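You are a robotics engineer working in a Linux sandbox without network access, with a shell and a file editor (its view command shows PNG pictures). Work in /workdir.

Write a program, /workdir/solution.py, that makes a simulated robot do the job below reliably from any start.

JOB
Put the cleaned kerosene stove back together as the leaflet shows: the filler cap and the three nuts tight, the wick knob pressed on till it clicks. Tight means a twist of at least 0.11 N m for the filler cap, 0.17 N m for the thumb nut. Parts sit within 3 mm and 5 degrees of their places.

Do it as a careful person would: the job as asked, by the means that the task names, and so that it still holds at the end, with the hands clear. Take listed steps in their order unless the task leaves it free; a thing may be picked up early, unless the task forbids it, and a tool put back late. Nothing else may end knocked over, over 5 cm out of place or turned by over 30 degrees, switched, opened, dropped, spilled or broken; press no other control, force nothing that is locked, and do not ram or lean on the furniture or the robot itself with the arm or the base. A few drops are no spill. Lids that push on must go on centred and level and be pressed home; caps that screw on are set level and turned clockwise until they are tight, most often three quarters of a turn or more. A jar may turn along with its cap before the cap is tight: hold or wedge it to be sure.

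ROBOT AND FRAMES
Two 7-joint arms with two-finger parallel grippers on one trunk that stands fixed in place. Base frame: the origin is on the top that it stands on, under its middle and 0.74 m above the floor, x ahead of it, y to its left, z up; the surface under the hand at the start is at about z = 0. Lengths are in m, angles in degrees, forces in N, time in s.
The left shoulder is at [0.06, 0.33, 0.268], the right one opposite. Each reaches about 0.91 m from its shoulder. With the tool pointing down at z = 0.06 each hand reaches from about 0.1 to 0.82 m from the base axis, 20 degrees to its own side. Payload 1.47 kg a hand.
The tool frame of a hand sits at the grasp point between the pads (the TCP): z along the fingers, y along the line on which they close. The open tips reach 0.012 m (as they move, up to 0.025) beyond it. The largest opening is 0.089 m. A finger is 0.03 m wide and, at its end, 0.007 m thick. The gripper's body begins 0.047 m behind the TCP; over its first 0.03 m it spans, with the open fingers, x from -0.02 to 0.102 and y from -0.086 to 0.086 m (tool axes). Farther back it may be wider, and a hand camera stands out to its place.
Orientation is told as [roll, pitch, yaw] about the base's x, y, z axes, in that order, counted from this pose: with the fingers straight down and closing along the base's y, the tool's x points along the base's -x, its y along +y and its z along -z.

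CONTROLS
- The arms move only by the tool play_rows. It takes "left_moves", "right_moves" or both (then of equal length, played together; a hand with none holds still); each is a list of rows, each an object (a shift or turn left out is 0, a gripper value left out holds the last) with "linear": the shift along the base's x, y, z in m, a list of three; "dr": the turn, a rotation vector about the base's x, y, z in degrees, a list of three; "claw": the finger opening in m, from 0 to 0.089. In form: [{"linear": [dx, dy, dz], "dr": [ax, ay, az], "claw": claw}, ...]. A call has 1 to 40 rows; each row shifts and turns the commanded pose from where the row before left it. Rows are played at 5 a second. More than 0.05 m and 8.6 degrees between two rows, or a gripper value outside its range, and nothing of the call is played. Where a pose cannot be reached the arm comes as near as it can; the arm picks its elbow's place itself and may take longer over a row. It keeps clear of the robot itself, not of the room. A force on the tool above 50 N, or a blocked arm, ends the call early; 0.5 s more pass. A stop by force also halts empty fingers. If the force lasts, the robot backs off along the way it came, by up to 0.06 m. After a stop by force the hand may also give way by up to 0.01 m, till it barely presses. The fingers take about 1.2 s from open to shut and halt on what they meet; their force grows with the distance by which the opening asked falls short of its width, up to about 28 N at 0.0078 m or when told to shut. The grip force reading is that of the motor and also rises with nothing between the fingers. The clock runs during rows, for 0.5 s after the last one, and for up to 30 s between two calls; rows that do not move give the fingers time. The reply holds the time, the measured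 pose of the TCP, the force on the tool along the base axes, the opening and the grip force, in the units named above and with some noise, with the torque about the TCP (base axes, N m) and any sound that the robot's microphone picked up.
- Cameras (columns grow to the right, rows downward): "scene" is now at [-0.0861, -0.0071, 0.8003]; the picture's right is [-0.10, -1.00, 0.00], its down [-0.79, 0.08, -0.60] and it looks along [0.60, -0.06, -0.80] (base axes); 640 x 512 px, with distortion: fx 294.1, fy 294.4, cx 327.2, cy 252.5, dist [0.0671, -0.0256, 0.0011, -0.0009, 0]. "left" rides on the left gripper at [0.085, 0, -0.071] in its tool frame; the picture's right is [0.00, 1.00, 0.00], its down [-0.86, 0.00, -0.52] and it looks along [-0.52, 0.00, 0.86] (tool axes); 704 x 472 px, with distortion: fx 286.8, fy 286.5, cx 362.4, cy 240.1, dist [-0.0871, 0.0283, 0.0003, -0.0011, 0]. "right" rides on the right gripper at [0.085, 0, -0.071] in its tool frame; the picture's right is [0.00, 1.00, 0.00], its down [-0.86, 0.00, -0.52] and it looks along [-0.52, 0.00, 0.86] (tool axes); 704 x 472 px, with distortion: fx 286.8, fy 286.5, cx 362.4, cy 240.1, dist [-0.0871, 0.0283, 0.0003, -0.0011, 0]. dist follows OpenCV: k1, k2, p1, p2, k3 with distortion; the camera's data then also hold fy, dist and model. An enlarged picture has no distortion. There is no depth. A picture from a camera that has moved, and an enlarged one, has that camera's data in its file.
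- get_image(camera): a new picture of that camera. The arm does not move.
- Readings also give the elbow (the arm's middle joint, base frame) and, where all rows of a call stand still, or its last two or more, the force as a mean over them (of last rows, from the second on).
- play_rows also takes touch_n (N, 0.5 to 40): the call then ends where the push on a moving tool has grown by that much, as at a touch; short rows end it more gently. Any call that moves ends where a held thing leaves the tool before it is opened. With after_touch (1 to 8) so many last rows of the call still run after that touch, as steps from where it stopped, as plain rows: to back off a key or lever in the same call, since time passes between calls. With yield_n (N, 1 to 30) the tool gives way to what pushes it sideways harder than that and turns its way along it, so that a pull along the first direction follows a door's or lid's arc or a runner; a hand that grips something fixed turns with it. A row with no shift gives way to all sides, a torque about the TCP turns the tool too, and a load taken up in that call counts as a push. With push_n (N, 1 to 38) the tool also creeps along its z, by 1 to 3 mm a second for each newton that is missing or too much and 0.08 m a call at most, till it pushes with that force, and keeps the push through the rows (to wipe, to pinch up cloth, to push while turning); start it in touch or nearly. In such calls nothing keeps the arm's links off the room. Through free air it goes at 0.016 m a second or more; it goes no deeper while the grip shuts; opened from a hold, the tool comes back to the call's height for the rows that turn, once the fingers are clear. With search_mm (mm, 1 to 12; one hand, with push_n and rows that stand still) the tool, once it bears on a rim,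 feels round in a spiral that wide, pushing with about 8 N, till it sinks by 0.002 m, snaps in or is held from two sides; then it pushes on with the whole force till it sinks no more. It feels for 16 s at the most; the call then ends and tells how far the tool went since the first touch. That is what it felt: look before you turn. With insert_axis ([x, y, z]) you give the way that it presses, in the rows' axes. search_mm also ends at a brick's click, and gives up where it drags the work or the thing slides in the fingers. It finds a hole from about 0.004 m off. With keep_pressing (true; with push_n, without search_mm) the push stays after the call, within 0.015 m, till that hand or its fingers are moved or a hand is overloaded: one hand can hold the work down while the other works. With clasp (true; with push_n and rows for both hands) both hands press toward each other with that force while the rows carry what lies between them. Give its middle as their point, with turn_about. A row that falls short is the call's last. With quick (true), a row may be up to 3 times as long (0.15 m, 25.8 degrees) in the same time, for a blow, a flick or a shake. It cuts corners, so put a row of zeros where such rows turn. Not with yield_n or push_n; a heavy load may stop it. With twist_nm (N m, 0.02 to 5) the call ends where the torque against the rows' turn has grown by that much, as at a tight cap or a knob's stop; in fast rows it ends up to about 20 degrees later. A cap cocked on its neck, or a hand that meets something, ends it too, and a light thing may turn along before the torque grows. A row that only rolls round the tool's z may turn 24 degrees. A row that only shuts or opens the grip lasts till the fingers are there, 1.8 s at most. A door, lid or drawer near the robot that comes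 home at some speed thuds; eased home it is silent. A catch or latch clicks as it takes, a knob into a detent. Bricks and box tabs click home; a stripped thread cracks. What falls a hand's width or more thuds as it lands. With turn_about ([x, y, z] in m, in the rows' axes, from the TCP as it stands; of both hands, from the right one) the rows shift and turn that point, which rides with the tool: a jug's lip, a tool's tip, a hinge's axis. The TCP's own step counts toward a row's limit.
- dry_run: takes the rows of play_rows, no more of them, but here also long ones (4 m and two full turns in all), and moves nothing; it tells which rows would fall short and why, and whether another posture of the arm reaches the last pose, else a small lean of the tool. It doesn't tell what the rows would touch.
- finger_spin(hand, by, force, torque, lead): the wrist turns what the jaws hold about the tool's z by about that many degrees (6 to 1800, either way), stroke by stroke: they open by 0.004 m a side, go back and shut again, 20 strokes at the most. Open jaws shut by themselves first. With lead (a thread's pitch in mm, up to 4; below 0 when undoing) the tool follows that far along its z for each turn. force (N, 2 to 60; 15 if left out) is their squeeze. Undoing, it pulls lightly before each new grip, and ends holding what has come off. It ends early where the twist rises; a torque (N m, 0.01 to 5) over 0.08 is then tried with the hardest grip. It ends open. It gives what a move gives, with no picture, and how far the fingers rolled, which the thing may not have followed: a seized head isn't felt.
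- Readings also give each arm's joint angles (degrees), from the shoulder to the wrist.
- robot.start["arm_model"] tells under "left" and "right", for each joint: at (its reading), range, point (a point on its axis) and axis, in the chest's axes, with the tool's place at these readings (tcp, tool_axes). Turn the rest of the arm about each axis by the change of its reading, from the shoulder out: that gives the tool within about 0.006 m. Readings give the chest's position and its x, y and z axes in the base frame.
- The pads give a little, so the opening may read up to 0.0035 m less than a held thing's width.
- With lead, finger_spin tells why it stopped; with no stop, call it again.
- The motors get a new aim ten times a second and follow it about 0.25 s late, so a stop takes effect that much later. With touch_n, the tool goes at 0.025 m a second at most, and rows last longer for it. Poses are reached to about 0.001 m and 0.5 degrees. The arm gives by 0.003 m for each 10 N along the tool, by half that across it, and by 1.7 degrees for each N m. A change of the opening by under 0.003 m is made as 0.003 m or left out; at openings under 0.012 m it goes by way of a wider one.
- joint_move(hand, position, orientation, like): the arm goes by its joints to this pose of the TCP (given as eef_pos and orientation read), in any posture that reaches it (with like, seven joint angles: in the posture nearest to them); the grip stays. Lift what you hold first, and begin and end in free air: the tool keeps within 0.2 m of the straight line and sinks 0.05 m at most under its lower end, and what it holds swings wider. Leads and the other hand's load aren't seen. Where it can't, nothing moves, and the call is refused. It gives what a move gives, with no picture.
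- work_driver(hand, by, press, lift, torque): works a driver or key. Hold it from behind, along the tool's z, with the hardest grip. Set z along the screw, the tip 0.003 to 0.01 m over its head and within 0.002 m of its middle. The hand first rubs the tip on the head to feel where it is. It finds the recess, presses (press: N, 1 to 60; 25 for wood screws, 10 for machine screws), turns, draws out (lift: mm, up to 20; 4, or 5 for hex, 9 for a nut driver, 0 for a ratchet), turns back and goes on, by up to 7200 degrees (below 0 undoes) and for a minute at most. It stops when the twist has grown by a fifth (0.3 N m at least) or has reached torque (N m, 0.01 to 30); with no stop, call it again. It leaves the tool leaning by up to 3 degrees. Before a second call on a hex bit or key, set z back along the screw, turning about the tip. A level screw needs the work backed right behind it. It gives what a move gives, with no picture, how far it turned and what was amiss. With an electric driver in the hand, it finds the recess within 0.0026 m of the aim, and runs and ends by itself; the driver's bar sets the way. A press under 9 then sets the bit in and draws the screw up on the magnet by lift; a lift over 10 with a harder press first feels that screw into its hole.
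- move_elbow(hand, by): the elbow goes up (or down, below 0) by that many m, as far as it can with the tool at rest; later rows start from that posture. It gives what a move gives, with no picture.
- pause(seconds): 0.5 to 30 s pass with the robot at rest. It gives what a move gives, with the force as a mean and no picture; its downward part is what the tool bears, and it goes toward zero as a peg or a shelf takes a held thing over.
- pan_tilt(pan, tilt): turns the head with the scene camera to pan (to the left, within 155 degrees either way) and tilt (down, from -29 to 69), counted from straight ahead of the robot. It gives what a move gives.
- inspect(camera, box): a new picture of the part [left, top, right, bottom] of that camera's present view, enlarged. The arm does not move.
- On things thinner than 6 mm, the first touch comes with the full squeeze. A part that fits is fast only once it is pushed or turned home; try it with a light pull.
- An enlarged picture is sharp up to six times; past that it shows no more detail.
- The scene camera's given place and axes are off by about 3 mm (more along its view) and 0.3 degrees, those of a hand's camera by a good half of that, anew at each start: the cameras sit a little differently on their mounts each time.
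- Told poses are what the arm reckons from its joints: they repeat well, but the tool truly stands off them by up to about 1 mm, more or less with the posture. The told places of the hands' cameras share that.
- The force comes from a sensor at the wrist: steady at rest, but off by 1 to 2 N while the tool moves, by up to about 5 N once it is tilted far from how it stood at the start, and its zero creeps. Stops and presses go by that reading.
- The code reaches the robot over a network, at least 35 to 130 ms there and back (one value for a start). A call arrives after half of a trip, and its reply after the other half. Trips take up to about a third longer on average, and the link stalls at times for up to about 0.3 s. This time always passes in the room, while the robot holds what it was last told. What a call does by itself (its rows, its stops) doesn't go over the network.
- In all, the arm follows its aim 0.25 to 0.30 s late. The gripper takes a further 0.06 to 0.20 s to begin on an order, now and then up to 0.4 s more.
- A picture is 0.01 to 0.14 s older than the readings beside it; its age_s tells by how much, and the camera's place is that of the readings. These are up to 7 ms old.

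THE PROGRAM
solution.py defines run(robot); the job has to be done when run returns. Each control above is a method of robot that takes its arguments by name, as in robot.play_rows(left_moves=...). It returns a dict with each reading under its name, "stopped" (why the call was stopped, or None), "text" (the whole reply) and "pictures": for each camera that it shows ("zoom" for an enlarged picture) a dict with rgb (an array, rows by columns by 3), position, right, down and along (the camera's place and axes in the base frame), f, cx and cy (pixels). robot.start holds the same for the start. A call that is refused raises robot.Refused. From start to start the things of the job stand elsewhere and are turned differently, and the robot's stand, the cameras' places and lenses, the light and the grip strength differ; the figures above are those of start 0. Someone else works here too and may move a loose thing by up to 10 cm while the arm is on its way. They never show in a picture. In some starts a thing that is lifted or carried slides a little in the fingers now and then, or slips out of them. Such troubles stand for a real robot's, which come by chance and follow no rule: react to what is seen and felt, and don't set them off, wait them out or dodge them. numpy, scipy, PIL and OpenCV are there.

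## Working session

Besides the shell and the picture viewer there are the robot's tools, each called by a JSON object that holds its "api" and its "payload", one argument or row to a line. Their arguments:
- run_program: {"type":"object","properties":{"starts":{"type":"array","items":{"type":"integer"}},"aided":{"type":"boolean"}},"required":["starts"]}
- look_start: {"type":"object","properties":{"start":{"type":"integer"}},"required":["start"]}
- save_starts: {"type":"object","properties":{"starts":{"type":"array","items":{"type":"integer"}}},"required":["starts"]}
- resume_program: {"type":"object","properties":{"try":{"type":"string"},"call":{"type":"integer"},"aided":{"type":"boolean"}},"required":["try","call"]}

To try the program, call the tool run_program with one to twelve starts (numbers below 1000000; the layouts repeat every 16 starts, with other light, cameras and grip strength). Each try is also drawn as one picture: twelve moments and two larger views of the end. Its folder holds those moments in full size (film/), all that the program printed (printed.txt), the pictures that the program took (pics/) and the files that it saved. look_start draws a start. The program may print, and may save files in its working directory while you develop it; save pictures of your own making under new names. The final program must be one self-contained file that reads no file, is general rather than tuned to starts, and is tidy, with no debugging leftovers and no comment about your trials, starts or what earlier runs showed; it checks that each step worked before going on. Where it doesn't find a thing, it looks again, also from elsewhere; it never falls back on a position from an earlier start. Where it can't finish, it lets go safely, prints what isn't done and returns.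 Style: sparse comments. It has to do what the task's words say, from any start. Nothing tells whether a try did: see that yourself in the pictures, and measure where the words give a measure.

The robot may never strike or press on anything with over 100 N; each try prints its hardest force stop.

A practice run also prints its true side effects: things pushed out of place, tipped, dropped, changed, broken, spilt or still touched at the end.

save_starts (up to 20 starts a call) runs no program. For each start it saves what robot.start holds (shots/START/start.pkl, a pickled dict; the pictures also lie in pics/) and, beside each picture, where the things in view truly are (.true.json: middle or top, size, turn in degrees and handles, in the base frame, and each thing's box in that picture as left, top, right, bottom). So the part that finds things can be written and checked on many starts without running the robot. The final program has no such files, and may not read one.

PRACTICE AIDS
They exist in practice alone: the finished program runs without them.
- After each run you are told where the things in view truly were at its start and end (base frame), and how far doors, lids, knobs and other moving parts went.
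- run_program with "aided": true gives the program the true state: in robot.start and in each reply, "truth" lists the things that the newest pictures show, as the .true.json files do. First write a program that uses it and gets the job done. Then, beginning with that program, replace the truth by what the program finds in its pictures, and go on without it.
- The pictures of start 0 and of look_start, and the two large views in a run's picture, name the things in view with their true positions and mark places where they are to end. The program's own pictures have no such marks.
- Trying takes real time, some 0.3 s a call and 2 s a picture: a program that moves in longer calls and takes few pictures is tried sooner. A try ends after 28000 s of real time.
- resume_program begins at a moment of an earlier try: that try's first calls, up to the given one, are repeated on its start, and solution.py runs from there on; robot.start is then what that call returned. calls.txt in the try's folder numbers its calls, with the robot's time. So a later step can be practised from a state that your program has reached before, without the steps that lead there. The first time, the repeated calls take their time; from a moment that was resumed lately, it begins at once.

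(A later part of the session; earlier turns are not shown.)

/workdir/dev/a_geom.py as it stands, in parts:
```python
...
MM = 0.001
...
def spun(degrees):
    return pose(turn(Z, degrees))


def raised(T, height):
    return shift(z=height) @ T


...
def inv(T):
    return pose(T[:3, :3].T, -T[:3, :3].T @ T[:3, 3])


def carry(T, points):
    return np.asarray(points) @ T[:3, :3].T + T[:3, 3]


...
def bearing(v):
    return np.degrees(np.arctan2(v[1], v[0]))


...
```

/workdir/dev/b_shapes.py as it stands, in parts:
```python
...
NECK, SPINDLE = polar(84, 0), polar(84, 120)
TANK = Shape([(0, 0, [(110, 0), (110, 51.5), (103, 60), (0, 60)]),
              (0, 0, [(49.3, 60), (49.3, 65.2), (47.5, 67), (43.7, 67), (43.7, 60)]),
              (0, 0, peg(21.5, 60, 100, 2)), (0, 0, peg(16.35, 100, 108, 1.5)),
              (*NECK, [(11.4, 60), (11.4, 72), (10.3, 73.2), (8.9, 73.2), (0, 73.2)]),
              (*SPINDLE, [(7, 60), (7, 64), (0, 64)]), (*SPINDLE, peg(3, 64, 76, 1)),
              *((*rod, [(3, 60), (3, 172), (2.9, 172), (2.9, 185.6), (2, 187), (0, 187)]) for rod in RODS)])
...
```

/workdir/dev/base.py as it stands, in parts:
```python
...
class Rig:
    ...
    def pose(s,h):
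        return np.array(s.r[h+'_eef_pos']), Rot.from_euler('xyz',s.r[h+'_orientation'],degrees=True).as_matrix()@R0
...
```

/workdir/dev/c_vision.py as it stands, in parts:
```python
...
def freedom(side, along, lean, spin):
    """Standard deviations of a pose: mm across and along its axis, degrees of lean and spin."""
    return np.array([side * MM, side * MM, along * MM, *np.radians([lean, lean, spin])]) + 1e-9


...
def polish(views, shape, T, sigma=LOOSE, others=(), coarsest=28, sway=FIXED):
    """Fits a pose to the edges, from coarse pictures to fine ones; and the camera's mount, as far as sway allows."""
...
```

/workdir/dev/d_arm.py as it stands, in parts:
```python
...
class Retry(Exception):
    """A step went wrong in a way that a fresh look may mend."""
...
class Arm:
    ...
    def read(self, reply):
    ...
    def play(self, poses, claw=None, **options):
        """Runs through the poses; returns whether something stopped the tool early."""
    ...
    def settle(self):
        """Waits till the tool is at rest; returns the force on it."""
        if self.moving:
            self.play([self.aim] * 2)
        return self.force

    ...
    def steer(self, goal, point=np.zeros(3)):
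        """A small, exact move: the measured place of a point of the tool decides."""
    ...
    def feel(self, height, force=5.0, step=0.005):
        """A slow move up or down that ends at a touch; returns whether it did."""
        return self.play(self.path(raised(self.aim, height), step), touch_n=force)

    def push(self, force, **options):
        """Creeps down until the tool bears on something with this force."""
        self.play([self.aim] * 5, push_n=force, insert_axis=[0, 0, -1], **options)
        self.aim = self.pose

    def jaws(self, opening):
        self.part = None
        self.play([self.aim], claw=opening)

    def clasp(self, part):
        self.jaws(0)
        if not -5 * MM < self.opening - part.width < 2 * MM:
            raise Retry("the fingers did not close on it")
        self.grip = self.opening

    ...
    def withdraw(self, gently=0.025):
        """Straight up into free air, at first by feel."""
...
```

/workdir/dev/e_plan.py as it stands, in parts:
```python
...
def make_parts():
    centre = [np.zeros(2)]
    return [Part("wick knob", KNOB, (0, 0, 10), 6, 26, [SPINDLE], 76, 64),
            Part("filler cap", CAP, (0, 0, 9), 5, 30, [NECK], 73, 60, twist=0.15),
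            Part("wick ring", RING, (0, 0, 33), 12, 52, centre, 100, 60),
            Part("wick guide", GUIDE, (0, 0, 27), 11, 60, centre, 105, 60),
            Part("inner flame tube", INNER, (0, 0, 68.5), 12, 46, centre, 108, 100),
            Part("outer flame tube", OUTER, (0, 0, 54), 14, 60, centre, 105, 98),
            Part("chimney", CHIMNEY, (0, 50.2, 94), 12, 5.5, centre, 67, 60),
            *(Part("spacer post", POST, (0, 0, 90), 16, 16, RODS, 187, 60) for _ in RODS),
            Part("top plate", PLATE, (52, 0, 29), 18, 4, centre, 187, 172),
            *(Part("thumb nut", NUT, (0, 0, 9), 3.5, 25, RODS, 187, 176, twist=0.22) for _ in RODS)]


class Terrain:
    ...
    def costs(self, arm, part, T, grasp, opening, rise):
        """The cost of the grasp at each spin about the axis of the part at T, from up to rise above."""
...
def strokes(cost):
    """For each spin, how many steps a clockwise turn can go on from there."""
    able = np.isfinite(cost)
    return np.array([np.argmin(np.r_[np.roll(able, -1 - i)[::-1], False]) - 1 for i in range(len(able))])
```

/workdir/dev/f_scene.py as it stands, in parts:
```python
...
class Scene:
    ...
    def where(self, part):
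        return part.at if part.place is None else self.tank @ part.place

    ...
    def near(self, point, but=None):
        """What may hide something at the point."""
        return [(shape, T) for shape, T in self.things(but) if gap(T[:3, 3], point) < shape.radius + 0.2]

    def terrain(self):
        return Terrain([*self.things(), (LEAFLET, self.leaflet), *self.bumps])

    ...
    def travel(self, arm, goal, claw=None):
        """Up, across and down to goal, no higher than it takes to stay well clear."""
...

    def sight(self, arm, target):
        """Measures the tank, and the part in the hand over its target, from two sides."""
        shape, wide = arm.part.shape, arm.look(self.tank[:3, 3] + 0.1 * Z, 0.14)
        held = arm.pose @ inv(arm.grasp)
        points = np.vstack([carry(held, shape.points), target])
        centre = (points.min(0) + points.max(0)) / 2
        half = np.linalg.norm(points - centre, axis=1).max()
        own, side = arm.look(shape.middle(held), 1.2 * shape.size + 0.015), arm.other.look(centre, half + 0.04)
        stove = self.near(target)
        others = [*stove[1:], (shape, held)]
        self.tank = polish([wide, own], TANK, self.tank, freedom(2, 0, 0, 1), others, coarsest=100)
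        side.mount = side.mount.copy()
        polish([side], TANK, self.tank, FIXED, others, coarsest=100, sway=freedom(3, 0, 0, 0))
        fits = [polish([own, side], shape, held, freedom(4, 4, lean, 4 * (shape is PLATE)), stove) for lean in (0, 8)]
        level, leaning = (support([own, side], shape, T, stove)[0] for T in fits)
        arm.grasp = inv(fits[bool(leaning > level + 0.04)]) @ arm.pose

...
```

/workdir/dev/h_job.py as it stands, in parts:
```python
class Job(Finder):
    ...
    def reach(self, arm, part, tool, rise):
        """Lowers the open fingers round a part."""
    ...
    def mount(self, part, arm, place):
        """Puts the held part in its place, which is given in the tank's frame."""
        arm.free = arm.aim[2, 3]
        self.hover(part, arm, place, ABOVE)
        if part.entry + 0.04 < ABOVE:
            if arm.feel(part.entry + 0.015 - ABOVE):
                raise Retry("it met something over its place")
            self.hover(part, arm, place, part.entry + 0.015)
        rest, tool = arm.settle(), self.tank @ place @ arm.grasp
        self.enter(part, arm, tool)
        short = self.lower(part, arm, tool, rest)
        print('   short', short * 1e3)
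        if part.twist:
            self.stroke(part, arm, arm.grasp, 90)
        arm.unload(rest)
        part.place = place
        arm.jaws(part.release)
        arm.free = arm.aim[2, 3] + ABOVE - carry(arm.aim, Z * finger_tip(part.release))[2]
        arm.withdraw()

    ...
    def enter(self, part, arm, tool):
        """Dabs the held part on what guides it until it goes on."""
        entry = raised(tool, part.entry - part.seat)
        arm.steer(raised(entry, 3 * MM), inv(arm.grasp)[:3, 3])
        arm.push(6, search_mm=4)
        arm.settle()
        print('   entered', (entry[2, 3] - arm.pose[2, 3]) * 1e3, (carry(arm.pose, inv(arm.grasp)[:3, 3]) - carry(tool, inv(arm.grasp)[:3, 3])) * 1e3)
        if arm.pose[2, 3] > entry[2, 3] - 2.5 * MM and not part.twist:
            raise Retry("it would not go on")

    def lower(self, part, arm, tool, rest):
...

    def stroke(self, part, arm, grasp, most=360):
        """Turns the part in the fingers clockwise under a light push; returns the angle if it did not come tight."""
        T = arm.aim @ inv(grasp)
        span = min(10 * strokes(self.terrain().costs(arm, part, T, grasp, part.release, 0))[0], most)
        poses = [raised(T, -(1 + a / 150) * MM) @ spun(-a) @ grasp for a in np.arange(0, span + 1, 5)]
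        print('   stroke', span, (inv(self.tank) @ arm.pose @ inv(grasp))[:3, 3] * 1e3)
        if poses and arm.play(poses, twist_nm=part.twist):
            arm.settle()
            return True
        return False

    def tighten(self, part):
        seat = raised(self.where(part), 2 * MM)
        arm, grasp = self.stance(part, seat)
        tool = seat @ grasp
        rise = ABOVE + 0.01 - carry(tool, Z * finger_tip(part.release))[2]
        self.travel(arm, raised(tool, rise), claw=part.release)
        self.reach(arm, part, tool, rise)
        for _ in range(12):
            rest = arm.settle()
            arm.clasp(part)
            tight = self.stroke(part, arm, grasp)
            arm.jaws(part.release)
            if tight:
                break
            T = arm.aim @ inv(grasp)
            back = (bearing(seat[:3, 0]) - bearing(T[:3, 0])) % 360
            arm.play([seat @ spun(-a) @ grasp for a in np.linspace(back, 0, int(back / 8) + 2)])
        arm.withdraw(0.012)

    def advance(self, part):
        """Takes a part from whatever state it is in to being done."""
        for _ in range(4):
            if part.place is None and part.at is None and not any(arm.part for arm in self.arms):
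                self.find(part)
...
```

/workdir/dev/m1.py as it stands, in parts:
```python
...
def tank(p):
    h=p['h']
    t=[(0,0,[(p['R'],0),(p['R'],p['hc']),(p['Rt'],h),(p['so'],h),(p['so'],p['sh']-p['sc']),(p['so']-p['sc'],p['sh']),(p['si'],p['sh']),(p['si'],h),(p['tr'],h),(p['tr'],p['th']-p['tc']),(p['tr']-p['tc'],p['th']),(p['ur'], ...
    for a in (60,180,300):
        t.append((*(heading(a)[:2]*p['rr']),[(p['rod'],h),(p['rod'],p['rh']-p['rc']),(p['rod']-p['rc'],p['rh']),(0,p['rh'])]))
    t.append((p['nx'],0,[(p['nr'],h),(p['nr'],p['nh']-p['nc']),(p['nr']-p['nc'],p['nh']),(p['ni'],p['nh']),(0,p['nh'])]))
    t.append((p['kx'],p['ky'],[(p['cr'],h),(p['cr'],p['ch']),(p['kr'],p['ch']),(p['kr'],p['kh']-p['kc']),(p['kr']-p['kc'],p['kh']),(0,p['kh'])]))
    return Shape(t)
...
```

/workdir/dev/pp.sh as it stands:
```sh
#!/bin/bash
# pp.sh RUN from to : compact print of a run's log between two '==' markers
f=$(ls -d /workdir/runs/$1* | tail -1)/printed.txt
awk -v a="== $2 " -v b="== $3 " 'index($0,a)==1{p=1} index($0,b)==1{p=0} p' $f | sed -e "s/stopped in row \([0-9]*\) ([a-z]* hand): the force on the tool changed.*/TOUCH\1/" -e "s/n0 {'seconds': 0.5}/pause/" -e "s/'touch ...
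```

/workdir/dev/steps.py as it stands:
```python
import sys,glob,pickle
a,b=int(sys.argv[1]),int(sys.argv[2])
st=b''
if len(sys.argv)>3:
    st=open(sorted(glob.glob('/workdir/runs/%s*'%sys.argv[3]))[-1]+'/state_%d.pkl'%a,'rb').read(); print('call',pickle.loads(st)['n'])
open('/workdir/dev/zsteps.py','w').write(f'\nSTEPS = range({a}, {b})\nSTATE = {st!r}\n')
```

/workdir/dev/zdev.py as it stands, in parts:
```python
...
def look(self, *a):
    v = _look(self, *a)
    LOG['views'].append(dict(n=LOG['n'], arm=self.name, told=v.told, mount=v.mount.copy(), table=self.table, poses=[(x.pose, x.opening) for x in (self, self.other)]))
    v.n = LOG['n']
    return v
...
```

{"api": "resume_program", "payload": {
  "try": "013_start4",
  "call": 38,
  "aided": true
}}

```text
start 4: the program ran to its end; ended at 582 s after 298 calls; force stops 0; side effects: ks chimney is still touched; picture: runs/014_start4/film.png
truly, at the start (base frame, m): kerosene stove tank middle [0.509, 0.071, 0.094], turned 81.0 degrees; wick ring middle [0.636, -0.334, 0.031], turned 41.0 degrees; wick guide middle [0.582, -0.116, 0.027], turned 93.0 degrees; inner flame tube middle [0.566, -0.211, 0.043], turned 93.0 degrees; outer flame tube middle [0.454, -0.12, 0.042], turned 110.0 degrees; stove chimney middle [0.47, -0.345, 0.061], turned 162.0 degrees; stove top plate middle [0.493, 0.421, 0.035], turned 83.0 degrees; spacer post middle [0.654, -0.262, 0.064], turned 93.0 degrees; spacer post middle [0.65, -0.192, 0.064], turned 93.0 degrees; spacer post middle [0.646, -0.122, 0.064], turned 93.0 degrees; filler cap middle [0.494, 0.274, 0.013], turned -140.0 degrees; wick knob middle [0.676, 0.523, 0.017], turned 109.0 degrees; thumb nut middle [0.649, 0.282, 0.015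], turned -110.0 degrees; thumb nut middle [0.658, 0.407, 0.015], turned -155.0 degrees; thumb nut middle [0.65, 0.458, 0.015], turned 83.0 degrees; stove leaflet middle [0.216, 0.024, 0.133], turned 84.0 degrees
truly, at the end (base frame, m): kerosene stove tank middle [0.507, 0.071, 0.094], turned 81.0 degrees; wick ring middle [0.507, 0.07, 0.083], turned 16.0 degrees; wick guide middle [0.508, 0.07, 0.079], turned 40.0 degrees; inner flame tube middle [0.507, 0.071, 0.135], turned 127.0 degrees; outer flame tube middle [0.507, 0.069, 0.132], turned 116.0 degrees; stove chimney middle [0.469, -0.346, 0.106], turned 162.0 degrees; stove top plate middle [0.493, 0.421, 0.035], turned 83.0 degrees; spacer post middle [0.654, -0.262, 0.064], turned 93.0 degrees; spacer post middle [0.65, -0.192, 0.064], turned 93.0 degrees; spacer post middle [0.646, -0.122, 0.064], turned 93.0 degrees; filler cap middle [0.59, 0.058, 0.074], turned -121.0 degrees; wick knob middle [0.477, 0.149, 0.073], turned 21.0 degrees; thumb nut middle [0.649, 0.282, 0.015], turned -110.0 degrees; thumb nut middle [0.658, 0.407, 0.015], turned -155.0 degrees; thumb nut middle [0.65, 0.458, 0.015], turned 83.0 degrees; first stove board middle [0.536, -0.213, 0.019], turned 93.0 degrees
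nged by as much as was asked; the commanded pose now lies on the row's line, as far along as the tool got
   short 0.21047231405074696
  #324 r n2  [505.5, 68.4, 159.8] [0.1, 0.9, -128.8] F [0.0, 0.7, -0.5] T [0.0, -0.07, 0.0] w 0.0601 27.2  
  #325 r n1  [505.5, 68.4, 159.7] [0.1, 0.9, -128.8] F [-0.4, -0.2, -0.4] T [0.02, -0.05, 0.0] w 0.0689 0.0  
  #326 r n5 {'touch_n': 18} [505.4, 68.2, 184.9] [0.1, 0.9, -128.8] F [-0.5, 0.0, -0.3] T [0.01, -0.06, 0.0] w 0.0693 0.1  
  #327 r n3  [505.4, 67.7, 225.1] [0.1, 0.9, -128.8] F [-0.2, -0.2, -0.2] T [0.03, -0.01, 0.0] w 0.0693 0.2  
    fit OUTER [328, 329] d [ 0.829 -0.666  0.139] r [ 0.761 -0.584  0.003] sway [-0.  0.  0.] sup [0.75, 0.38]
   examine [ 0.998 -0.366  0.139] 1.0 0.5905594026029573
STATE 6 call 329
== 6 chimney
  #330 r n15  [445.3, -389.5, 169.7] [0.1, -0.2, 153.3] F [-0.7, -0.2, -0.4] T [0.02, -0.09, -0.01] w 0.0155 0.0  
    fit CHIMNEY [331] d [ 0.568  0.145 -0.517] r [0. 0. 0.] sway [ 0.  0. -0.] sup [0.81]
  #332 r n5  [446.4, -390.0, 149.0] [-0.1, 0.2, 153.3] F [-0.7, -0.4, -0.2] T [0.06, -0.1, 0.01] w 0.0155 0.1  
  #333 r n9 {'touch_n': 4} [446.9, -389.5, 115.2] [0.0, 0.1, 153.3] F [-0.7, -0.3, -0.1] T [0.05, -0.1, -0.01] w 0.0155 0.1  
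  #334 r n1  [446.9, -389.5, 115.2] [-0.1, 0.2, 153.4] F [-1.3, 0.0, -0.1] T [-0.01, -0.14, 0.03] w 0.0048 26.5  
  #335 r n3 {'touch_n': 18} [447.2, -389.4, 126.5] [0.1, 0.2, 153.3] F [-0.6, 0.1, -1.7] T [-0.1, -0.04, -0.01] w 0.0048 26.6  
  #336 r n3  [446.8, -389.8, 160.1] [0.1, 0.2, 153.3] F [-0.6, 0.0, -1.9] T [-0.06, -0.03, -0.01] w 0.0048 26.7  
Traceback (most recent call last):
  File "solution.py", line 1226, in run
    job.advance(job.parts[k]); break
    ~~~~~~~~~~~^^^^^^^^^^^^^^
  File "solution.py", line 1062, in advance
    self.deliver(part, arm)
    ~~~~~~~~~~~~^^^^^^^^^^^
  File "solution.py", line 917, in deliver
    goal = next((T for T in options if T is not None), None)
  File "solution.py", line 917, in <genexpr>
    goal = next((T for T in options if T is not None), None)
                            ^^^^^^^
  File "solution.py", line 916, in <genexpr>
    options = (self.placing(terrain, arm, part, goals, arm.grasp)[1] for goals in self.destinations(part))
                                                                                  ~~~~~~~~~~~~~~~~~^^^^^^
  File "solution.py", line 882, in destinations
    spots = self.free_spots(part)
            ^^^^^^^^^^^^^^^
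AttributeError: 'Job' object has no attribute 'free_spots'
```

```bash
cd /workdir/dev; f=../runs/014_start4/printed.txt; grep -E "^==|entered|short|examine|stroke|search_mm|RETRY|heard" $f | sed -e "s/'insert_axis': \[0, 0, -1\], //" -e 's/, / /g' | cut -c1-330; ./pp.sh 014 1 2 | grep -A60 "short" | cut -c1-200 | head -48
```

```text
== 0 wick knob
  #60 l n5 {'push_n': 6 'search_mm': 4} [478.0 147.7 96.0] [-0.5 0.3 111.9] F [-0.4 0.6 0.9] T [-0.11 -0.05 0.0] w 0.026 27.7 stopped in row 5 (left hand): it sank and bears again or is held from two  the left tool went since the first touch: [-0.0008 -0.0005 0.0001] | stopped in row 5 (left hand): it sank and bears again or is 
   entered 9.472483573611246 [-0.147 -0.6    2.524]
   short 2.5275164263887513
  #78 l n3  [477.6 148.7 106.6] [-0.5 0.2 111.2] F [-2.8 1.9 27.3] T [0.0 0.04 0.01] w 0.0 22.0  heard: snap
   examine [-0.417 -0.079 -0.275] 2.5 0.513735273830851
== 1 filler cap
  #115 l n5 {'push_n': 6 'search_mm': 4} [589.7 63.1 97.4] [-1.8 2.6 171.1] F [-0.9 1.0 0.7] T [-0.13 -0.19 -0.03] w 0.0309 28.2 stopped in row 5 (left hand): it sank and bears again or is held from two  the left tool went since the first touch: [-0.0012 0.0059 -0.0001] | stopped in row 5 (left hand): it sank and bears again or 
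   entered 5.142814558716916 [-0.751  5.673  7.85 ]
   short 7.857185441283082
   stroke 80 [82.407  5.548 67.851]
   stroke 170 [82.     0.089 62.101]
   stroke 20 [84.875 -5.638 62.907]
   stroke 40 [85.176 -3.238 60.301]
   stroke 170 [85.806 -0.204 63.   ]
   stroke 20 [84.924 -7.944 62.804]
   stroke 170 [86.231 -0.34  61.9  ]
   stroke 30 [84.904 -5.755 62.501]
   stroke 170 [85.724 -0.195 62.6  ]
   stroke 20 [85.125 -5.883 63.002]
   stroke 170 [86.111 -0.776 61.6  ]
   stroke 30 [84.825 -5.581 62.702]
   stroke 170 [85.82  -0.411 61.801]
   examine [0.753 0.216 0.718] 8.3 0.4368730174993541
== 2 wick ring
  #222 r n5 {'push_n': 6 'search_mm': 4} [507.2 72.7 103.9] [0.0 -0.4 171.2] F [4.5 5.7 5.3] T [-0.01 0.01 0.02] w 0.0517 27.1  the right tool went since the first touch: [-0.002 -0.0023 -0.0001]
   entered 39.662725906266445 [-1.636 -2.337  0.337]
   short 0.23727409373355823
   examine [ 1.698 -0.206  1.233] 0.3 0.45069776460030525
== 3 wick guide
  #254 r n5 {'push_n': 6 'search_mm': 4} [507.0 70.4 97.2] [0.6 0.0 166.5] F [0.9 0.9 4.4] T [0.0 0.06 -0.02] w 0.0592 26.8  the right tool went since the first touch: [-0.0009 -0.0034 -0.0008]
   entered 45.56614506301927 [-0.531 -3.068 -0.554]
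   short -0.4661450630192715
   examine [0.144 1.027 1.341] 1.1 0.552291032430312
== 4 inner flame tube
  #286 r n5 {'push_n': 6 'search_mm': 4} [506.5 73.1 177.4] [0.3 -0.3 -139.2] F [-1.1 -8.1 7.8] T [-0.32 -0.13 0.0] w 0.0456 27.2  the right tool went since the first touch: [0.0003 0.0021 0.0002]
   entered 11.426730176699317 [ 0.922  1.727 -3.421]
   short -3.4267301766993388
   examine [ 0.096 -2.914 -3.777] 2.3 0.4902736112615352
== 5 outer flame tube
  #321 r n5 {'push_n': 6 'search_mm': 4} [505.2 68.0 160.1] [0.1 0.8 -128.7] F [-0.1 0.4 0.9] T [-0.01 -0.1 0.0] w 0.0601 27.7 stopped in row 5 (right hand): it sank and bears again or is held from two the right tool went since the first touch: [-0.0014 -0.0033 0.0002] | stopped in row 5 (right hand): it sank and bears again or 
   entered 6.389527685949248 [-0.06  -1.89   0.611]
   short 0.21047231405074696
   examine [ 0.998 -0.366  0.139] 1.0 0.5905594026029573
== 6 chimney
 short 7.857185441283082
 stroke 80 [82.407 5.548 67.851]
 #118 l n17 {'twist_nm': 0.15} [589.7 64.1 96.4] [-2.7 1.9 91.1] F [3.1 0.5 0.4] Tz0.03 w 0.0309 27.5 
 #119 l n2 [589.7 64.0 96.4] [-2.8 1.9 91.1] F [2.7 0.6 0.5] Tz0.04 w 0.0309 28.4 
 #120 l n3 [589.6 64.0 96.3] [-2.8 1.8 91.0] F [2.4 0.7 0.5] Tz0.04 w 0.0309 27.6 
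 #121 l n3 [589.7 64.0 96.3] [-2.8 1.8 91.1] F [0.2 2.7 0.9] Tz0.03 w 0.0309 27.9 
 #122 l n1 [589.6 63.0 96.2] [-3.2 1.7 91.1] F [-0.8 0.5 -0.1] Tz0.0 w 0.0389 0.1 
 #123 l n5 {t18} [589.5 63.6 122.0] [-3.2 1.7 91.1] F [-0.7 0.2 0.3] Tz0.0 w 0.0389 0.0 
 #124 l n5 [589.8 63.4 230.0] [-3.0 1.9 91.0] F [-0.3 0.6 0.4] Tz0.0 w 0.0389 0.2 
 #125 l n23 [590.2 57.5 240.1] [0.1 -0.3 -108.9] F [-0.7 0.5 0.0] Tz0.0 w 0.0389 0.1 
 #126 l n14 [589.9 56.8 124.9] [-0.2 0.2 -108.5] F [-0.2 0.8 -0.1] Tz0.0 w 0.0389 0.0 
 #127 l n3 [590.6 58.1 124.9] [-0.2 0.2 -108.5] F [-0.4 0.1 0.2] Tz0.0 w 0.0389 0.1 
 #128 l n9 {t4} [590.0 57.6 90.4] [-0.3 0.2 -108.5] F [-0.8 0.7 0.2] Tz0.0 w 0.0389 0.0 
 #129 l n2 [590.3 57.7 91.1] [-0.2 0.2 -108.5] F [-0.6 0.7 0.1] Tz0.0 w 0.0389 0.1 
 #130 l n1 [588.9 58.2 91.0] [-0.5 0.2 -108.5] F [-4.4 2.4 2.0] Tz0.01 w 0.0304 28.0 
 off [-1.7 0.1 0.3] [0.2 0.3 0. ]
 stroke 170 [82. 0.089 62.101]
 #131 l n35 {'twist_nm': 0.15} [595.4 64.6 89.8] [-0.1 -1.2 82.1] F [3.1 9.3 1.4] Tz0.05 w 0.0304 28.2 
 off [4.8 6.5 1.2] [ 1. -0.4 0.6]
 #132 l n1 [595.4 64.7 89.8] [-0.1 -1.2 82.1] F [-0.7 0.4 0.2] Tz0.01 w 0.0397 0.0 
 #133 l n23 [586.0 50.1 91.1] [0.6 0.6 -109.0] F [1.8 -2.2 -1.8] Tz-0.07 w 0.0399 1.3 
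 #134 l n2 [586.0 50.2 91.2] [0.7 0.6 -109.0] F [1.8 -2.1 -1.8] Tz-0.06 w 0.0399 1.0 
 #135 l n1 [590.1 52.0 91.8] [0.9 0.9 -108.9] F [10.5 -2.6 0.1] Tz-0.09 w 0.0309 27.7 
 off [4.1 1.9 0.7] [ 0.2 -0.4 0.1]
 stroke 20 [84.875 -5.638 62.907]
 #136 l n5 {'twist_nm': 0.15} [587.4 53.7 91.6] [0.5 1.2 -128.7] F [-2.5 5.2 4.9] Tz0.08 w 0.0309 27.7 
 off [1.4 3.6 1.6] [ 0.2 -0.4 0.3]
 #137 l n1 [587.4 53.8 91.6] [0.5 1.2 -128.6] F [-0.3 0.6 -0.1] Tz0.0 w 0.0393 0.0 
 #138 l n4 [588.9 55.4 88.6] [-0.4 -0.3 -109.0] F [-0.4 0.6 -0.2] Tz0.01 w 0.0393 0.1 
 #139 l n2 [589.0 55.5 88.7] [-0.3 -0.3 -109.2] F [-0.4 0.7 -0.2] Tz0.01 w 0.0393 0.0 
 #140 l n1 [591.4 54.8 89.2] [0.0 -0.4 -109.2] F [5.3 -2.7 0.0] Tz-0.02 w 0.0309 27.8 
 off [ 2.5 -0.6 0.6] [-0.2 -0.3 -0.2]
 stroke 40 [85.176 -3.238 60.301]
 #141 l n9 {'twist_nm': 0.15} [587.8 57.9 88.8] [-0.3 -0.5 -149.2] F [-5.4 6.0 3.8] Tz0.08 w 0.0309 27.9 
 off [-1.1 2.5 1.5] [ 0.2 0.1 -0.2]
 #142 l n1 [587.8 57.9 88.8] [-0.3 -0.5 -149.3] F [-0.5 0.5 -0.1] Tz0.0 w 0.0389 0.0 
 off [-1.1 2.5 1.5] [ 0.2 0.1 -0.3]
 #143 l n7 [591.2 57.9 91.6] [0.0 0.2 -108.7] F [-0.7 0.6 -0.2] Tz0.0 w 0.0389 0.0 
 #144 l n2 [591.1 57.8 91.5] [0.0 0.2 -108.8] F [-0.7 0.6 -0.2] Tz0.0 w 0.0389 0.0 
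 #145 l n1 [592.3 57.5 91.9] [0.2 0.1 -108.8] F [2.2 -1.0 -0.2] Tz-0.01 w 0.0309 27.9 
 off [ 1.6 -0.5 1. ] [ 0. -0.2 -0.2]
 stroke 170 [85.806 -0.204 63. ]
 #146 l n35 {'twist_nm': 0.15} [594.5 65.5 90.6] [-0.3 -0.5 81.5] F [1.6 9.8 1.7] Tz0.02 w 0.0309 28.6 
 off [3.8 7.5 1.8] [ 0.4 -0.4 0.1]
 #147 l n1 [594.5 65.5 90.6] [-0.5 -0.5 81.4] F [-0.8 0.8 -0.2] Tz-0.01 w 0.0389 0.2 
 #148 l n23 [587.3 50.7 91.7] [0.6 0.4 -109.0] F [-0.5 0.0 0.1] Tz0.0 w 0.0389 0.1 
 #149 l n2 [587.1 50.4 91.2] [0.6 0.4 -109.1] F [-0.7 0.1 0.1] Tz0.0 w 0.0389 0.1 
 #150 l n1 [589.9 50.0 91.7] [0.9 0.3 -109.1] F [6.6 -3.2 0.3] Tz-0.1 w 0.0304 27.5 
```

```bash
cd /workdir/dev; ./pp.sh 014 1 2 | grep -E "fit|#(9|10|11)[0-9]? " | cut -c1-150 | head -40; ./pp.sh 014 2 3 | grep -E "fit TANK" | head -2 | cut -c1-150;  ./pp.sh 014 1 2 | grep -E "twist|fit CAP" | tail -9 | cut -c1-150; ls ../runs/014_start4/pics | tr '\n' ' ' | cut -c1-600
```

```text
 fit CAP [88] d [0.77 0.415 0.975] r [ 0.266 -0.598 -0.257] sup [0.71]
 #90 l n3 [493.8 267.1 58.0] [0.6 21.2 -89.1] F [-0.5 0.9 0.2] Tz-0.01 w 0.0399 0.0 
 #91 l n3 [492.6 265.9 58.0] [0.6 20.7 -88.5] F [-0.7 0.2 0.3] Tz-0.03 w 0.0399 0.0 
 #92 l n7 {t4} [493.0 265.9 32.8] [0.6 20.7 -88.5] F [-0.4 0.3 0.3] Tz-0.01 w 0.0399 0.0 
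 #93 l n1 [492.8 265.9 32.7] [0.6 20.7 -88.5] F [-0.6 0.5 0.1] Tz-0.01 w 0.0309 28.4 
 #94 l n3 {t18} [492.9 266.4 44.6] [0.6 20.7 -88.5] F [-0.6 0.5 -0.1] Tz-0.03 w 0.0309 27.6 
 #95 l n3 [492.1 265.9 77.7] [0.6 20.7 -88.6] F [-0.4 0.3 0.3] Tz-0.01 w 0.0309 27.9 
 #96 l n6 [492.5 265.3 242.7] [0.6 20.7 -88.6] F [-0.3 0.4 -0.2] Tz-0.01 w 0.0309 27.9 
 #97 l n17 [591.7 59.1 233.8] [-0.2 -0.3 171.8] F [-0.3 0.8 -0.2] Tz0.01 w 0.0309 27.9 
 fit TANK [98 99] d [-0.682 -0.271 0. ] r [-0. -0. 0.061] sup [0.66 0.73]
 fit TANK [100] d [-0. 0. -0.] r [-0. 0. -0.] sway [-1.913 0.381 -0. ] sup [0.77]
 fit CAP [99 100] d [-1.328 0.345 -0.098] r [ 0. 0. -0.] sup [0.55 0.72]
 fit CAP [99 100] d [-1.994 0.1 -0.406] r [-1.634 2.204 0.063] sup [0.63 0.83]
 #101 l n1 [591.1 57.4 234.8] [-1.9 1.7 171.9] F [-0.2 0.4 0.2] Tz0.0 w 0.0309 27.8 
 #102 l n2 [591.0 57.3 234.6] [-1.8 1.7 171.9] F [-0.2 0.6 0.3] Tz0.0 w 0.0309 27.1 
 fit TANK [103 104] d [-0.09 0.135 0. ] r [-0. -0. -0.062] sup [0.67 0.74]
 fit TANK [105] d [-0. 0. -0.] r [-0. 0. 0.] sway [-1.79 0.313 -0. ] sup [0.77]
 fit CAP [104 105] d [-0.231 -0.191 -0.026] r [-0. 0. -0.] sup [0.62 0.79]
 fit CAP [104 105] d [-0.336 -0.318 -0.106] r [-0.762 0.345 -0. ] sup [0.63 0.8]
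 #106 l n1 [591.0 57.3 234.6] [-1.8 1.7 171.9] F [-0.2 0.5 0.3] Tz0.0 w 0.0309 28.0 
 #107 l n24 {t5.0} [591.3 58.0 116.5] [-1.9 1.6 172.0] F [-0.6 0.7 -0.1] Tz0.0 w 0.0309 28.4 
 #108 l n2 [591.2 57.7 116.7] [-1.8 1.7 171.9] F [-0.6 0.6 0.2] Tz0.0 w 0.0309 28.2 
 fit TANK [109 110] d [ 0.043 -0.009 0. ] r [ 0. -0. -0.044] sup [0.63 0.66]
 fit TANK [111] d [-0. 0. -0.] r [-0. 0. 0.] sway [-1.906 0.169 0. ] sup [0.73]
 fit CAP [110 111] d [0.239 0.051 0.008] r [-0. 0. -0.] sup [0.64 0.81]
 fit CAP [110 111] d [ 0.12 -0.1 -0.047] r [-0.662 0.475 0.001] sup [0.64 0.82]
 #112 l n1 [591.2 57.7 116.7] [-1.8 1.7 171.9] F [-0.6 0.7 0.2] Tz0.0 w 0.0309 28.1 
 #113 l n2 [591.2 57.8 116.7] [-1.8 1.7 171.9] F [-0.6 0.8 0.0] Tz0.0 w 0.0309 27.7 
 #114 l n4 [591.2 57.3 105.0] [-1.8 1.7 171.9] F [-0.6 -0.1 0.0] Tz0.01 w 0.0309 27.6 
 #115 l n5 {'push_n': 6 'insert_axis': [0 0 -1] 'search_mm': 4} [589.7 63.1 97.4] [-1.8 2.6 171.1] F [-0.9 1.0 0.7] Tz-0.03 w 0.0309 28.2 stopped in r
 #116 l n2 [589.8 63.1 97.4] [-1.8 2.6 171.1] F [-0.7 0.8 0.4] Tz-0.03 w 0.0309 27.4 
 #117 l n6 {t3} [589.8 63.1 97.4] [-1.9 2.6 171.1] F [-0.8 0.9 0.4] Tz-0.03 w 0.0309 27.7 TOUCH2
 #118 l n17 {'twist_nm': 0.15} [589.7 64.1 96.4] [-2.7 1.9 91.1] F [3.1 0.5 0.4] Tz0.03 w 0.0309 27.5 
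 #119 l n2 [589.7 64.0 96.4] [-2.8 1.9 91.1] F [2.7 0.6 0.5] Tz0.04 w 0.0309 28.4 
 fit CAP [191 192] d [-0.777 -0.101 0.718] r [-4.427 7.011 -0.048] sup [0.64 0.25]
 fit TANK [204 205] d [1.584 3.246 0. ] r [-0. -0. -0.798] sup [0.65 0.57]
 fit TANK [206] d [-0. 0. 0.] r [-0. 0. 0.] sway [-1.532 0.653 0. ] sup [0.76]
 #151 l n5 {'twist_nm': 0.15} [586.8 51.6 91.4] [0.5 0.8 -128.7] F [-2.9 4.1 3.7] Tz0.07 w 0.0304 27.6 
 #156 l n35 {'twist_nm': 0.15} [594.1 63.2 89.6] [-0.3 -0.2 81.8] F [5.3 6.5 1.2] Tz0.04 w 0.0304 27.7 
 #161 l n7 {'twist_nm': 0.15} [586.7 54.4 91.1] [0.0 0.6 -138.6] F [-4.1 5.2 3.8] Tz0.04 w 0.0304 28.2 
 #166 l n35 {'twist_nm': 0.15} [593.9 63.2 89.8] [-0.3 -0.2 81.6] F [4.1 6.4 0.3] Tz-0.01 w 0.0309 27.7 
 #171 l n5 {'twist_nm': 0.15} [588.1 53.6 91.7] [0.4 0.3 -128.3] F [-1.7 3.2 4.0] Tz0.05 w 0.0309 27.9 
 #176 l n35 {'twist_nm': 0.15} [594.0 63.7 89.2] [-0.4 -0.3 81.6] F [4.2 6.2 1.1] Tz0.02 w 0.0304 27.6 
 #181 l n7 {'twist_nm': 0.15} [586.5 54.6 91.3] [0.1 0.4 -138.5] F [-3.9 5.3 3.8] Tz0.08 w 0.0309 28.0 
 #186 l n35 {'twist_nm': 0.15} [594.0 63.8 89.4] [-0.1 -0.7 81.6] F [0.8 9.0 1.8] Tz0.03 w 0.0304 27.9 
 fit CAP [191 192] d [-0.777 -0.101 0.718] r [-4.427 7.011 -0.048] sup [0.64 0.25]
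049_zoom.json 049_zoom.png 059_zoom.json 059_zoom.png 060_zoom.json 060_zoom.png 061_zoom.json 061_zoom.png 066_zoom.json 066_zoom.png 067_zoom.json 067_zoom.png 068_zoom.json 068_zoom.png 104_zoom.json 104_zoom.png 105_zoom.json 105_zoom.png 108_zoom.json 108_zoom.png 120_zoom.json 120_zoom.png 121_zoom.json 121_zoom.png 122_zoom.json 122_zoom.png 125_zoom.json 125_zoom.png 126_zoom.json 126_zoom.png 127_zoom.json 127_zoom.png 132_zoom.json 132_zoom.png 133_zoom.json 133_zoom.png 134_zoom.json 134_zoom.png 227_zoom.json 227_zoom.png 228_zoom.json 228_zoom.png 231_zoom.json 231_zoom.png 241_zo
```

```bash
cd /workdir/dev; python3 replay.py 014 2 600 191 192 110 111; grep -h "filler cap" ../runs/012_start4/*.txt | head -3 | cut -c1-300; ls ../runs/014_start4 ../runs/012_start4
```

```text
filler cap [-0.64  -0.742 -0.761] 17.7 19 0.72
== 1 filler cap
../runs/012_start4:
calls.txt
film
film.png
log.pkl
pics
printed.txt
solution.py

../runs/014_start4:
calls.txt
film
film.png
log.pkl
pics
printed.txt
solution.py
state_1.pkl
state_2.pkl
state_3.pkl
state_4.pkl
state_5.pkl
state_6.pkl
```

View /workdir/pics/a.png

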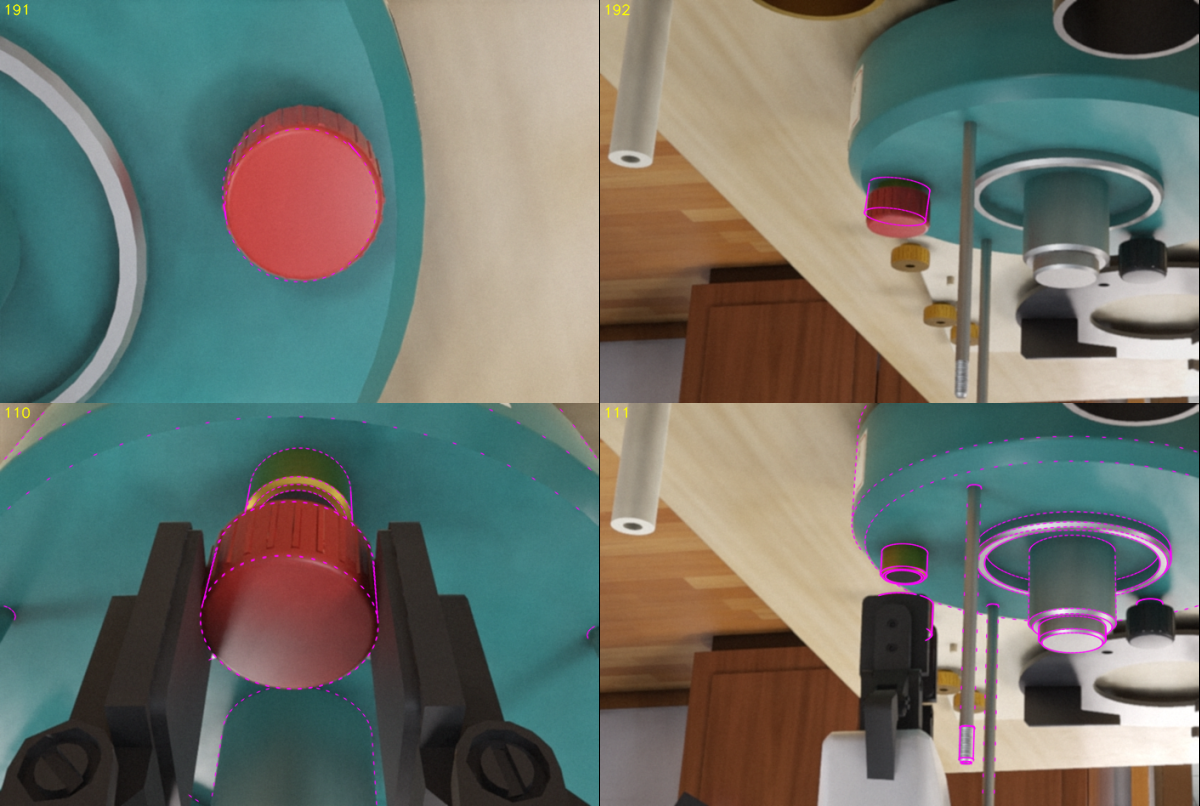

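```bash
cd /workdir/dev; head -3 ../runs/014_start4/calls.txt; tail -2 ../runs/014_start4/calls.txt; grep STATE ../runs/014_start4/printed.txt; python3 - <<'EOF'
import json
d=json.load(open('/workdir/shots/4/pics/000_scene.true.json'))
print(d.keys())
for k,v in d.items():
    if k!='things': print(k,str(v)[:1500])
for t in d['things']:
    if 'cap' in t['name'] or 'tank' in t['name'] or 'nut' in t['name']: print(t)
EOF
```

```text
1 3.4 s play_rows
2 6.8 s play_rows
3 9.6 s play_rows
335 581.3 s play_rows
336 582.5 s play_rows
STATE 1 call 86
STATE 2 call 192
STATE 3 call 230
STATE 4 call 262
STATE 5 call 299
STATE 6 call 329
dict_keys(['time_s', 'things'])
time_s 0.0
{'name': 'kerosene stove tank', 'centre': [0.509, 0.071, 0.094], 'size': [0.22, 0.22, 0.187], 'yaw': 81.0, 'tilt': 0, 'foot_top_z': [0.0, 0.187], 'box': [286, 217, 349, 291]}
{'name': 'filler cap', 'centre': [0.494, 0.274, 0.013], 'size': [0.031, 0.031, 0.016], 'yaw': -140.0, 'tilt': 19, 'foot_top_z': [-0.002, 0.028], 'box': [257, 261, 267, 269]}
{'name': 'thumb nut', 'centre': [0.649, 0.282, 0.015], 'size': [0.025, 0.024, 0.014], 'yaw': -110.0, 'tilt': 0, 'foot_top_z': [0.008, 0.022], 'box': [264, 230, 271, 236]}
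{'name': 'thumb nut', 'centre': [0.658, 0.407, 0.015], 'size': [0.025, 0.024, 0.014], 'yaw': -155.0, 'tilt': 0, 'foot_top_z': [0.008, 0.022], 'box': [233, 227, 241, 233]}
{'name': 'thumb nut', 'centre': [0.65, 0.458, 0.015], 'size': [0.025, 0.024, 0.014], 'yaw': 83.0, 'tilt': 0, 'foot_top_z': [0.008, 0.022], 'box': [220, 227, 228, 234]}
```

```bash
cd /workdir/dev; python3 - <<'EOF'
s=open('h_job.py').read()
s=s.replace("""        arm.push(6, search_mm=4)
        arm.settle()
        print('   entered', (entry[2, 3] - arm.pose[2, 3]) * 1e3, (carry(arm.pose, inv(arm.grasp)[:3, 3]) - carry(tool, inv(arm.grasp)[:3, 3])) * 1e3)
        if arm.pose[2, 3] > entry[2, 3] - 2.5 * MM and not part.twist:
            raise Retry("it would not go on")
""","""        for seek in (lambda: arm.feel(-9 * MM, 4, 0.0015), lambda: arm.push(6, search_mm=4)):
            seek()
            arm.settle()
            print('   entered', (entry[2, 3] - arm.pose[2, 3]) * 1e3, (carry(arm.pose, inv(arm.grasp)[:3, 3]) - carry(tool, inv(arm.grasp)[:3, 3])) * 1e3)
            if arm.pose[2, 3] < entry[2, 3] - 2.5 * MM:
                return
        raise Retry("it would not go on")
""")
s=s.replace("""        self.travel(arm, raised(tool, rise), claw=part.release)
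        self.reach(arm, part, tool, rise)
        for _ in range(12):
            rest = arm.settle()
            arm.clasp(part)
            tight = self.stroke(part, arm, grasp)
            arm.jaws(part.release)
            if tight:
                break
            T = arm.aim @ inv(grasp)
            back = (bearing(seat[:3, 0]) - bearing(T[:3, 0])) % 360
            arm.play([seat @ spun(-a) @ grasp for a in np.linspace(back, 0, int(back / 8) + 2)])
        arm.withdraw(0.012)
""","""        self.travel(arm, raised(tool, rise), claw=part.release)
        self.track(arm)
        self.reach(arm, part, raised(self.where(part), 2 * MM) @ grasp, rise)
        self.track(arm)
        seat = raised(self.where(part), 2 * MM)
        span = 10 * strokes(self.terrain().costs(arm, part, seat, grasp, part.release, 0))[0]
        for _ in range(8):
            arm.steer(seat @ grasp)
            rest = arm.settle()
            arm.clasp(part)
            tight = self.stroke(part, arm, grasp, span)
            arm.jaws(part.release)
            TRUTH(arm, part)
            if tight:
                break
            arm.play([seat @ spun(-a) @ grasp for a in np.linspace(span, 0, int(span / 8) + 2)])
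        arm.withdraw(0.012)
""")
s=s.replace("""    def stroke(self, part, arm, grasp, most=360):""","""    def stroke(self, part, arm, grasp, span):""")
s=s.replace("""        span = min(10 * strokes(self.terrain().costs(arm, part, T, grasp, part.release, 0))[0], most)
""","")
s=s.replace("raised(T, -(1 + a / 150) * MM)","raised(T, -(2 + a / 100) * MM)")
s=s.replace("""            self.stroke(part, arm, arm.grasp, 90)
""","""            room = strokes(self.terrain().costs(arm, part, arm.aim @ inv(arm.grasp), arm.grasp, part.release, 0))[0]
            TRUTH(arm, part)
            self.stroke(part, arm, arm.grasp, min(10 * room, 90))
            TRUTH(arm, part)
""")
s=s.replace("seat = raised(self.where(part), 2 * MM)\n        arm, grasp","seat = raised(self.where(part), 2 * MM)\n        arm, grasp").replace("2 * MM) @ grasp, rise)","2 * MM) @ grasp, rise)")
open('h_job.py','w').write(s)
s=open('f_scene.py').read()
s=s.replace('''    def sight(self''','''    def track(self, arm):
        """Measures the tank again, as it slides easily."""
        views, others = [arm.look(self.tank[:3, 3] + 0.1 * Z, 0.14)], self.near(self.tank[:3, 3])[1:]
        if arm.part:
            others.append((arm.part.shape, arm.pose @ inv(arm.grasp)))
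        self.tank = polish(views, TANK, self.tank, freedom(5, 0, 0, 2), others, coarsest=40)

    def sight(self''')
open('f_scene.py','w').write(s)
s=open('e_plan.py').read()
s=s.replace("[NECK], 73, 60","[NECK], 73, 63")
open('e_plan.py','w').write(s)
s=open('zdev.py').read()
s+='''

def TRUTH(arm, part):
    r = arm.robot.get_image(camera='scene')
    for t in r.get('truth') or []:
        if 'tank' in t['name'] or part.name in t['name'] and t['centre'][2] > 0.05: print('      TRUE', t['name'], t['centre'], t['yaw'], t['tilt'], t['foot_top_z'])
'''
open('zdev.py','w').write(s)
EOF
python3 steps.py 1 2 014; ./build.sh zdev.py zaid.py zsteps.py
```

```text
call 86
1260 ../solution.py
```

{"api": "resume_program", "payload": {
  "try": "014_start4",
  "call": 86,
  "aided": true
}}

```text
start 4: the program ran to its end; ended at 263 s after 85 calls; force stops 0; side effects: none; picture: runs/015_start4/film.png
truly, at the start (base frame, m): kerosene stove tank middle [0.509, 0.071, 0.094], turned 81.0 degrees; wick ring middle [0.636, -0.334, 0.031], turned 41.0 degrees; wick guide middle [0.582, -0.116, 0.027], turned 93.0 degrees; inner flame tube middle [0.566, -0.211, 0.043], turned 93.0 degrees; outer flame tube middle [0.454, -0.12, 0.042], turned 110.0 degrees; stove chimney middle [0.47, -0.345, 0.061], turned 162.0 degrees; stove top plate middle [0.493, 0.421, 0.035], turned 83.0 degrees; spacer post middle [0.654, -0.262, 0.064], turned 93.0 degrees; spacer post middle [0.65, -0.192, 0.064], turned 93.0 degrees; spacer post middle [0.646, -0.122, 0.064], turned 93.0 degrees; filler cap middle [0.494, 0.274, 0.013], turned -140.0 degrees; wick knob middle [0.676, 0.523, 0.017], turned 109.0 degrees; thumb nut middle [0.649, 0.282, 0.015],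 turned -110.0 degrees; thumb nut middle [0.658, 0.407, 0.015], turned -155.0 degrees; thumb nut middle [0.65, 0.458, 0.015], turned 83.0 degrees; stove leaflet middle [0.216, 0.024, 0.133], turned 84.0 degrees
truly, at the end (base frame, m): kerosene stove tank middle [0.509, 0.071, 0.094], turned 81.0 degrees; wick ring middle [0.636, -0.334, 0.031], turned 41.0 degrees; wick guide middle [0.582, -0.116, 0.027], turned 93.0 degrees; inner flame tube middle [0.566, -0.211, 0.043], turned 93.0 degrees; outer flame tube middle [0.454, -0.12, 0.042], turned 110.0 degrees; stove chimney middle [0.47, -0.345, 0.061], turned 162.0 degrees; stove top plate middle [0.493, 0.421, 0.035], turned 83.0 degrees; spacer post middle [0.654, -0.262, 0.064], turned 93.0 degrees; spacer post middle [0.65, -0.192, 0.064], turned 93.0 degrees; spacer post middle [0.646, -0.122, 0.064], turned 93.0 degrees; filler cap middle [0.592, 0.058, 0.07], turned 133.0 degrees; wick knob middle [0.478, 0.149, 0.073], turned 20.0 degrees; thumb nut middle [0.649, 0.282, 0.015], turned -110.0 degrees; thumb nut middle [0.658, 0.407, 0.015], turned -155.0 degrees; thumb nut middle [0.65, 0.458, 0.015], turned 83.0 degrees; first stove board middle [0.536, -0.213, 0.019], turned 93.0 degrees
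[0.064, 0.08]
  #155 l n23  [590.4, 57.4, 94.9] [-0.2, 0.1, -108.3] F [-0.8, 0.0, 0.2] T [-0.01, -0.13, 0.0] w 0.0389 0.0  
  #156 l n3  [590.6, 57.5, 94.9] [-0.2, 0.1, -108.5] F [-0.9, 0.0, 0.2] T [0.0, -0.14, 0.0] w 0.0389 0.1  
  #157 l n1  [591.7, 57.4, 95.2] [0.0, 0.0, -108.4] F [1.7, -0.7, 0.0] T [-0.1, -0.18, -0.02] w 0.0309 28.1  
   stroke 170 [84.861 -0.313 66.3  ]
  #158 l n35 {'twist_nm': 0.15} [591.8, 58.3, 93.6] [0.2, 0.0, 81.9] F [0.5, 2.8, 4.1] T [-0.09, -0.05, 0.02] w 0.0309 27.9  
      off [1.1 0.7 2.7] [-0.1  0.1  0.4]
  #159 l n1  [591.7, 58.3, 93.5] [0.2, 0.0, 81.8] F [-0.9, 0.8, 0.3] T [-0.12, -0.16, 0.0] w 0.0393 0.1  
      off [1.  0.7 2.6] [-0.1  0.1  0.3]
      TRUE kerosene stove tank [0.509, 0.071, 0.094] 81.0 0 [0.0, 0.187]
      TRUE filler cap [0.592, 0.058, 0.07] 154.0 0 [0.062, 0.078]
  #161 l n23  [591.3, 57.2, 94.2] [0.1, 0.1, -108.2] F [-0.6, 0.7, -0.1] T [-0.09, -0.1, 0.0] w 0.0393 0.1  
  #162 l n3  [591.3, 57.3, 94.0] [0.1, 0.1, -108.4] F [-0.7, 0.6, -0.1] T [-0.08, -0.12, 0.0] w 0.0393 0.1  
  #163 l n1  [591.6, 57.2, 94.2] [0.1, 0.1, -108.3] F [0.8, -0.3, 0.1] T [-0.06, -0.13, 0.02] w 0.0309 27.5  
   stroke 170 [84.85  -0.484 65.3  ]
  #164 l n35 {'twist_nm': 0.15} [591.5, 57.3, 94.0] [0.2, 0.2, -128.7] F [0.2, 0.3, 0.8] T [-0.08, -0.11, -0.02] w 0.0309 27.9 stopped in row 6 (left hand): the torque grew by the amount asked; the comm stopped in row 6 (left hand): the torque grew by the amount asked; the commanded pose is now the measured one
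      off [ 0.3 -0.2  2.2] [-0.  -0.2  0.2]
  #165 l n2  [591.5, 57.3, 94.0] [0.2, 0.2, -128.7] F [-0.4, 0.7, 0.5] T [-0.08, -0.12, -0.04] w 0.0309 28.2  
      off [ 0.3 -0.2  2.2] [-0.  -0.2  0.2]
  #166 l n1  [591.4, 57.2, 94.0] [0.2, 0.2, -128.7] F [-0.4, 0.4, 0.2] T [-0.07, -0.07, 0.0] w 0.0389 0.1  
      off [ 0.2 -0.3  2.2] [-0.  -0.2  0.2]
      TRUE kerosene stove tank [0.509, 0.071, 0.094] 81.0 0 [0.0, 0.187]
      TRUE filler cap [0.592, 0.058, 0.07] 133.0 0 [0.062, 0.078]
  #168 l n3 {'touch_n': 18} [591.4, 57.9, 106.1] [0.2, 0.2, -128.7] F [-0.7, 0.1, 0.1] T [-0.02, -0.12, 0.01] w 0.0389 0.0  
      off [0.2 0.4 2.3] [-0.  -0.2  0.2]
  #169 l n6  [591.1, 57.1, 241.7] [0.2, 0.2, -128.7] F [-0.6, 0.1, 0.0] T [-0.01, -0.11, 0.0] w 0.0389 0.1  
      off [-0.1 -0.4  2.6] [-0.  -0.2  0.2]
    fit CAP [170, 171] d [ 0.612  0.351 -1.501] r [ 0.38  -4.042 -0.016] sway [-0.  0.  0.] sup [0.7, 0.42]
   examine [-0.554 -0.437 -1.501] 4.1 0.5659631044732777
STATE 2 call 171
```

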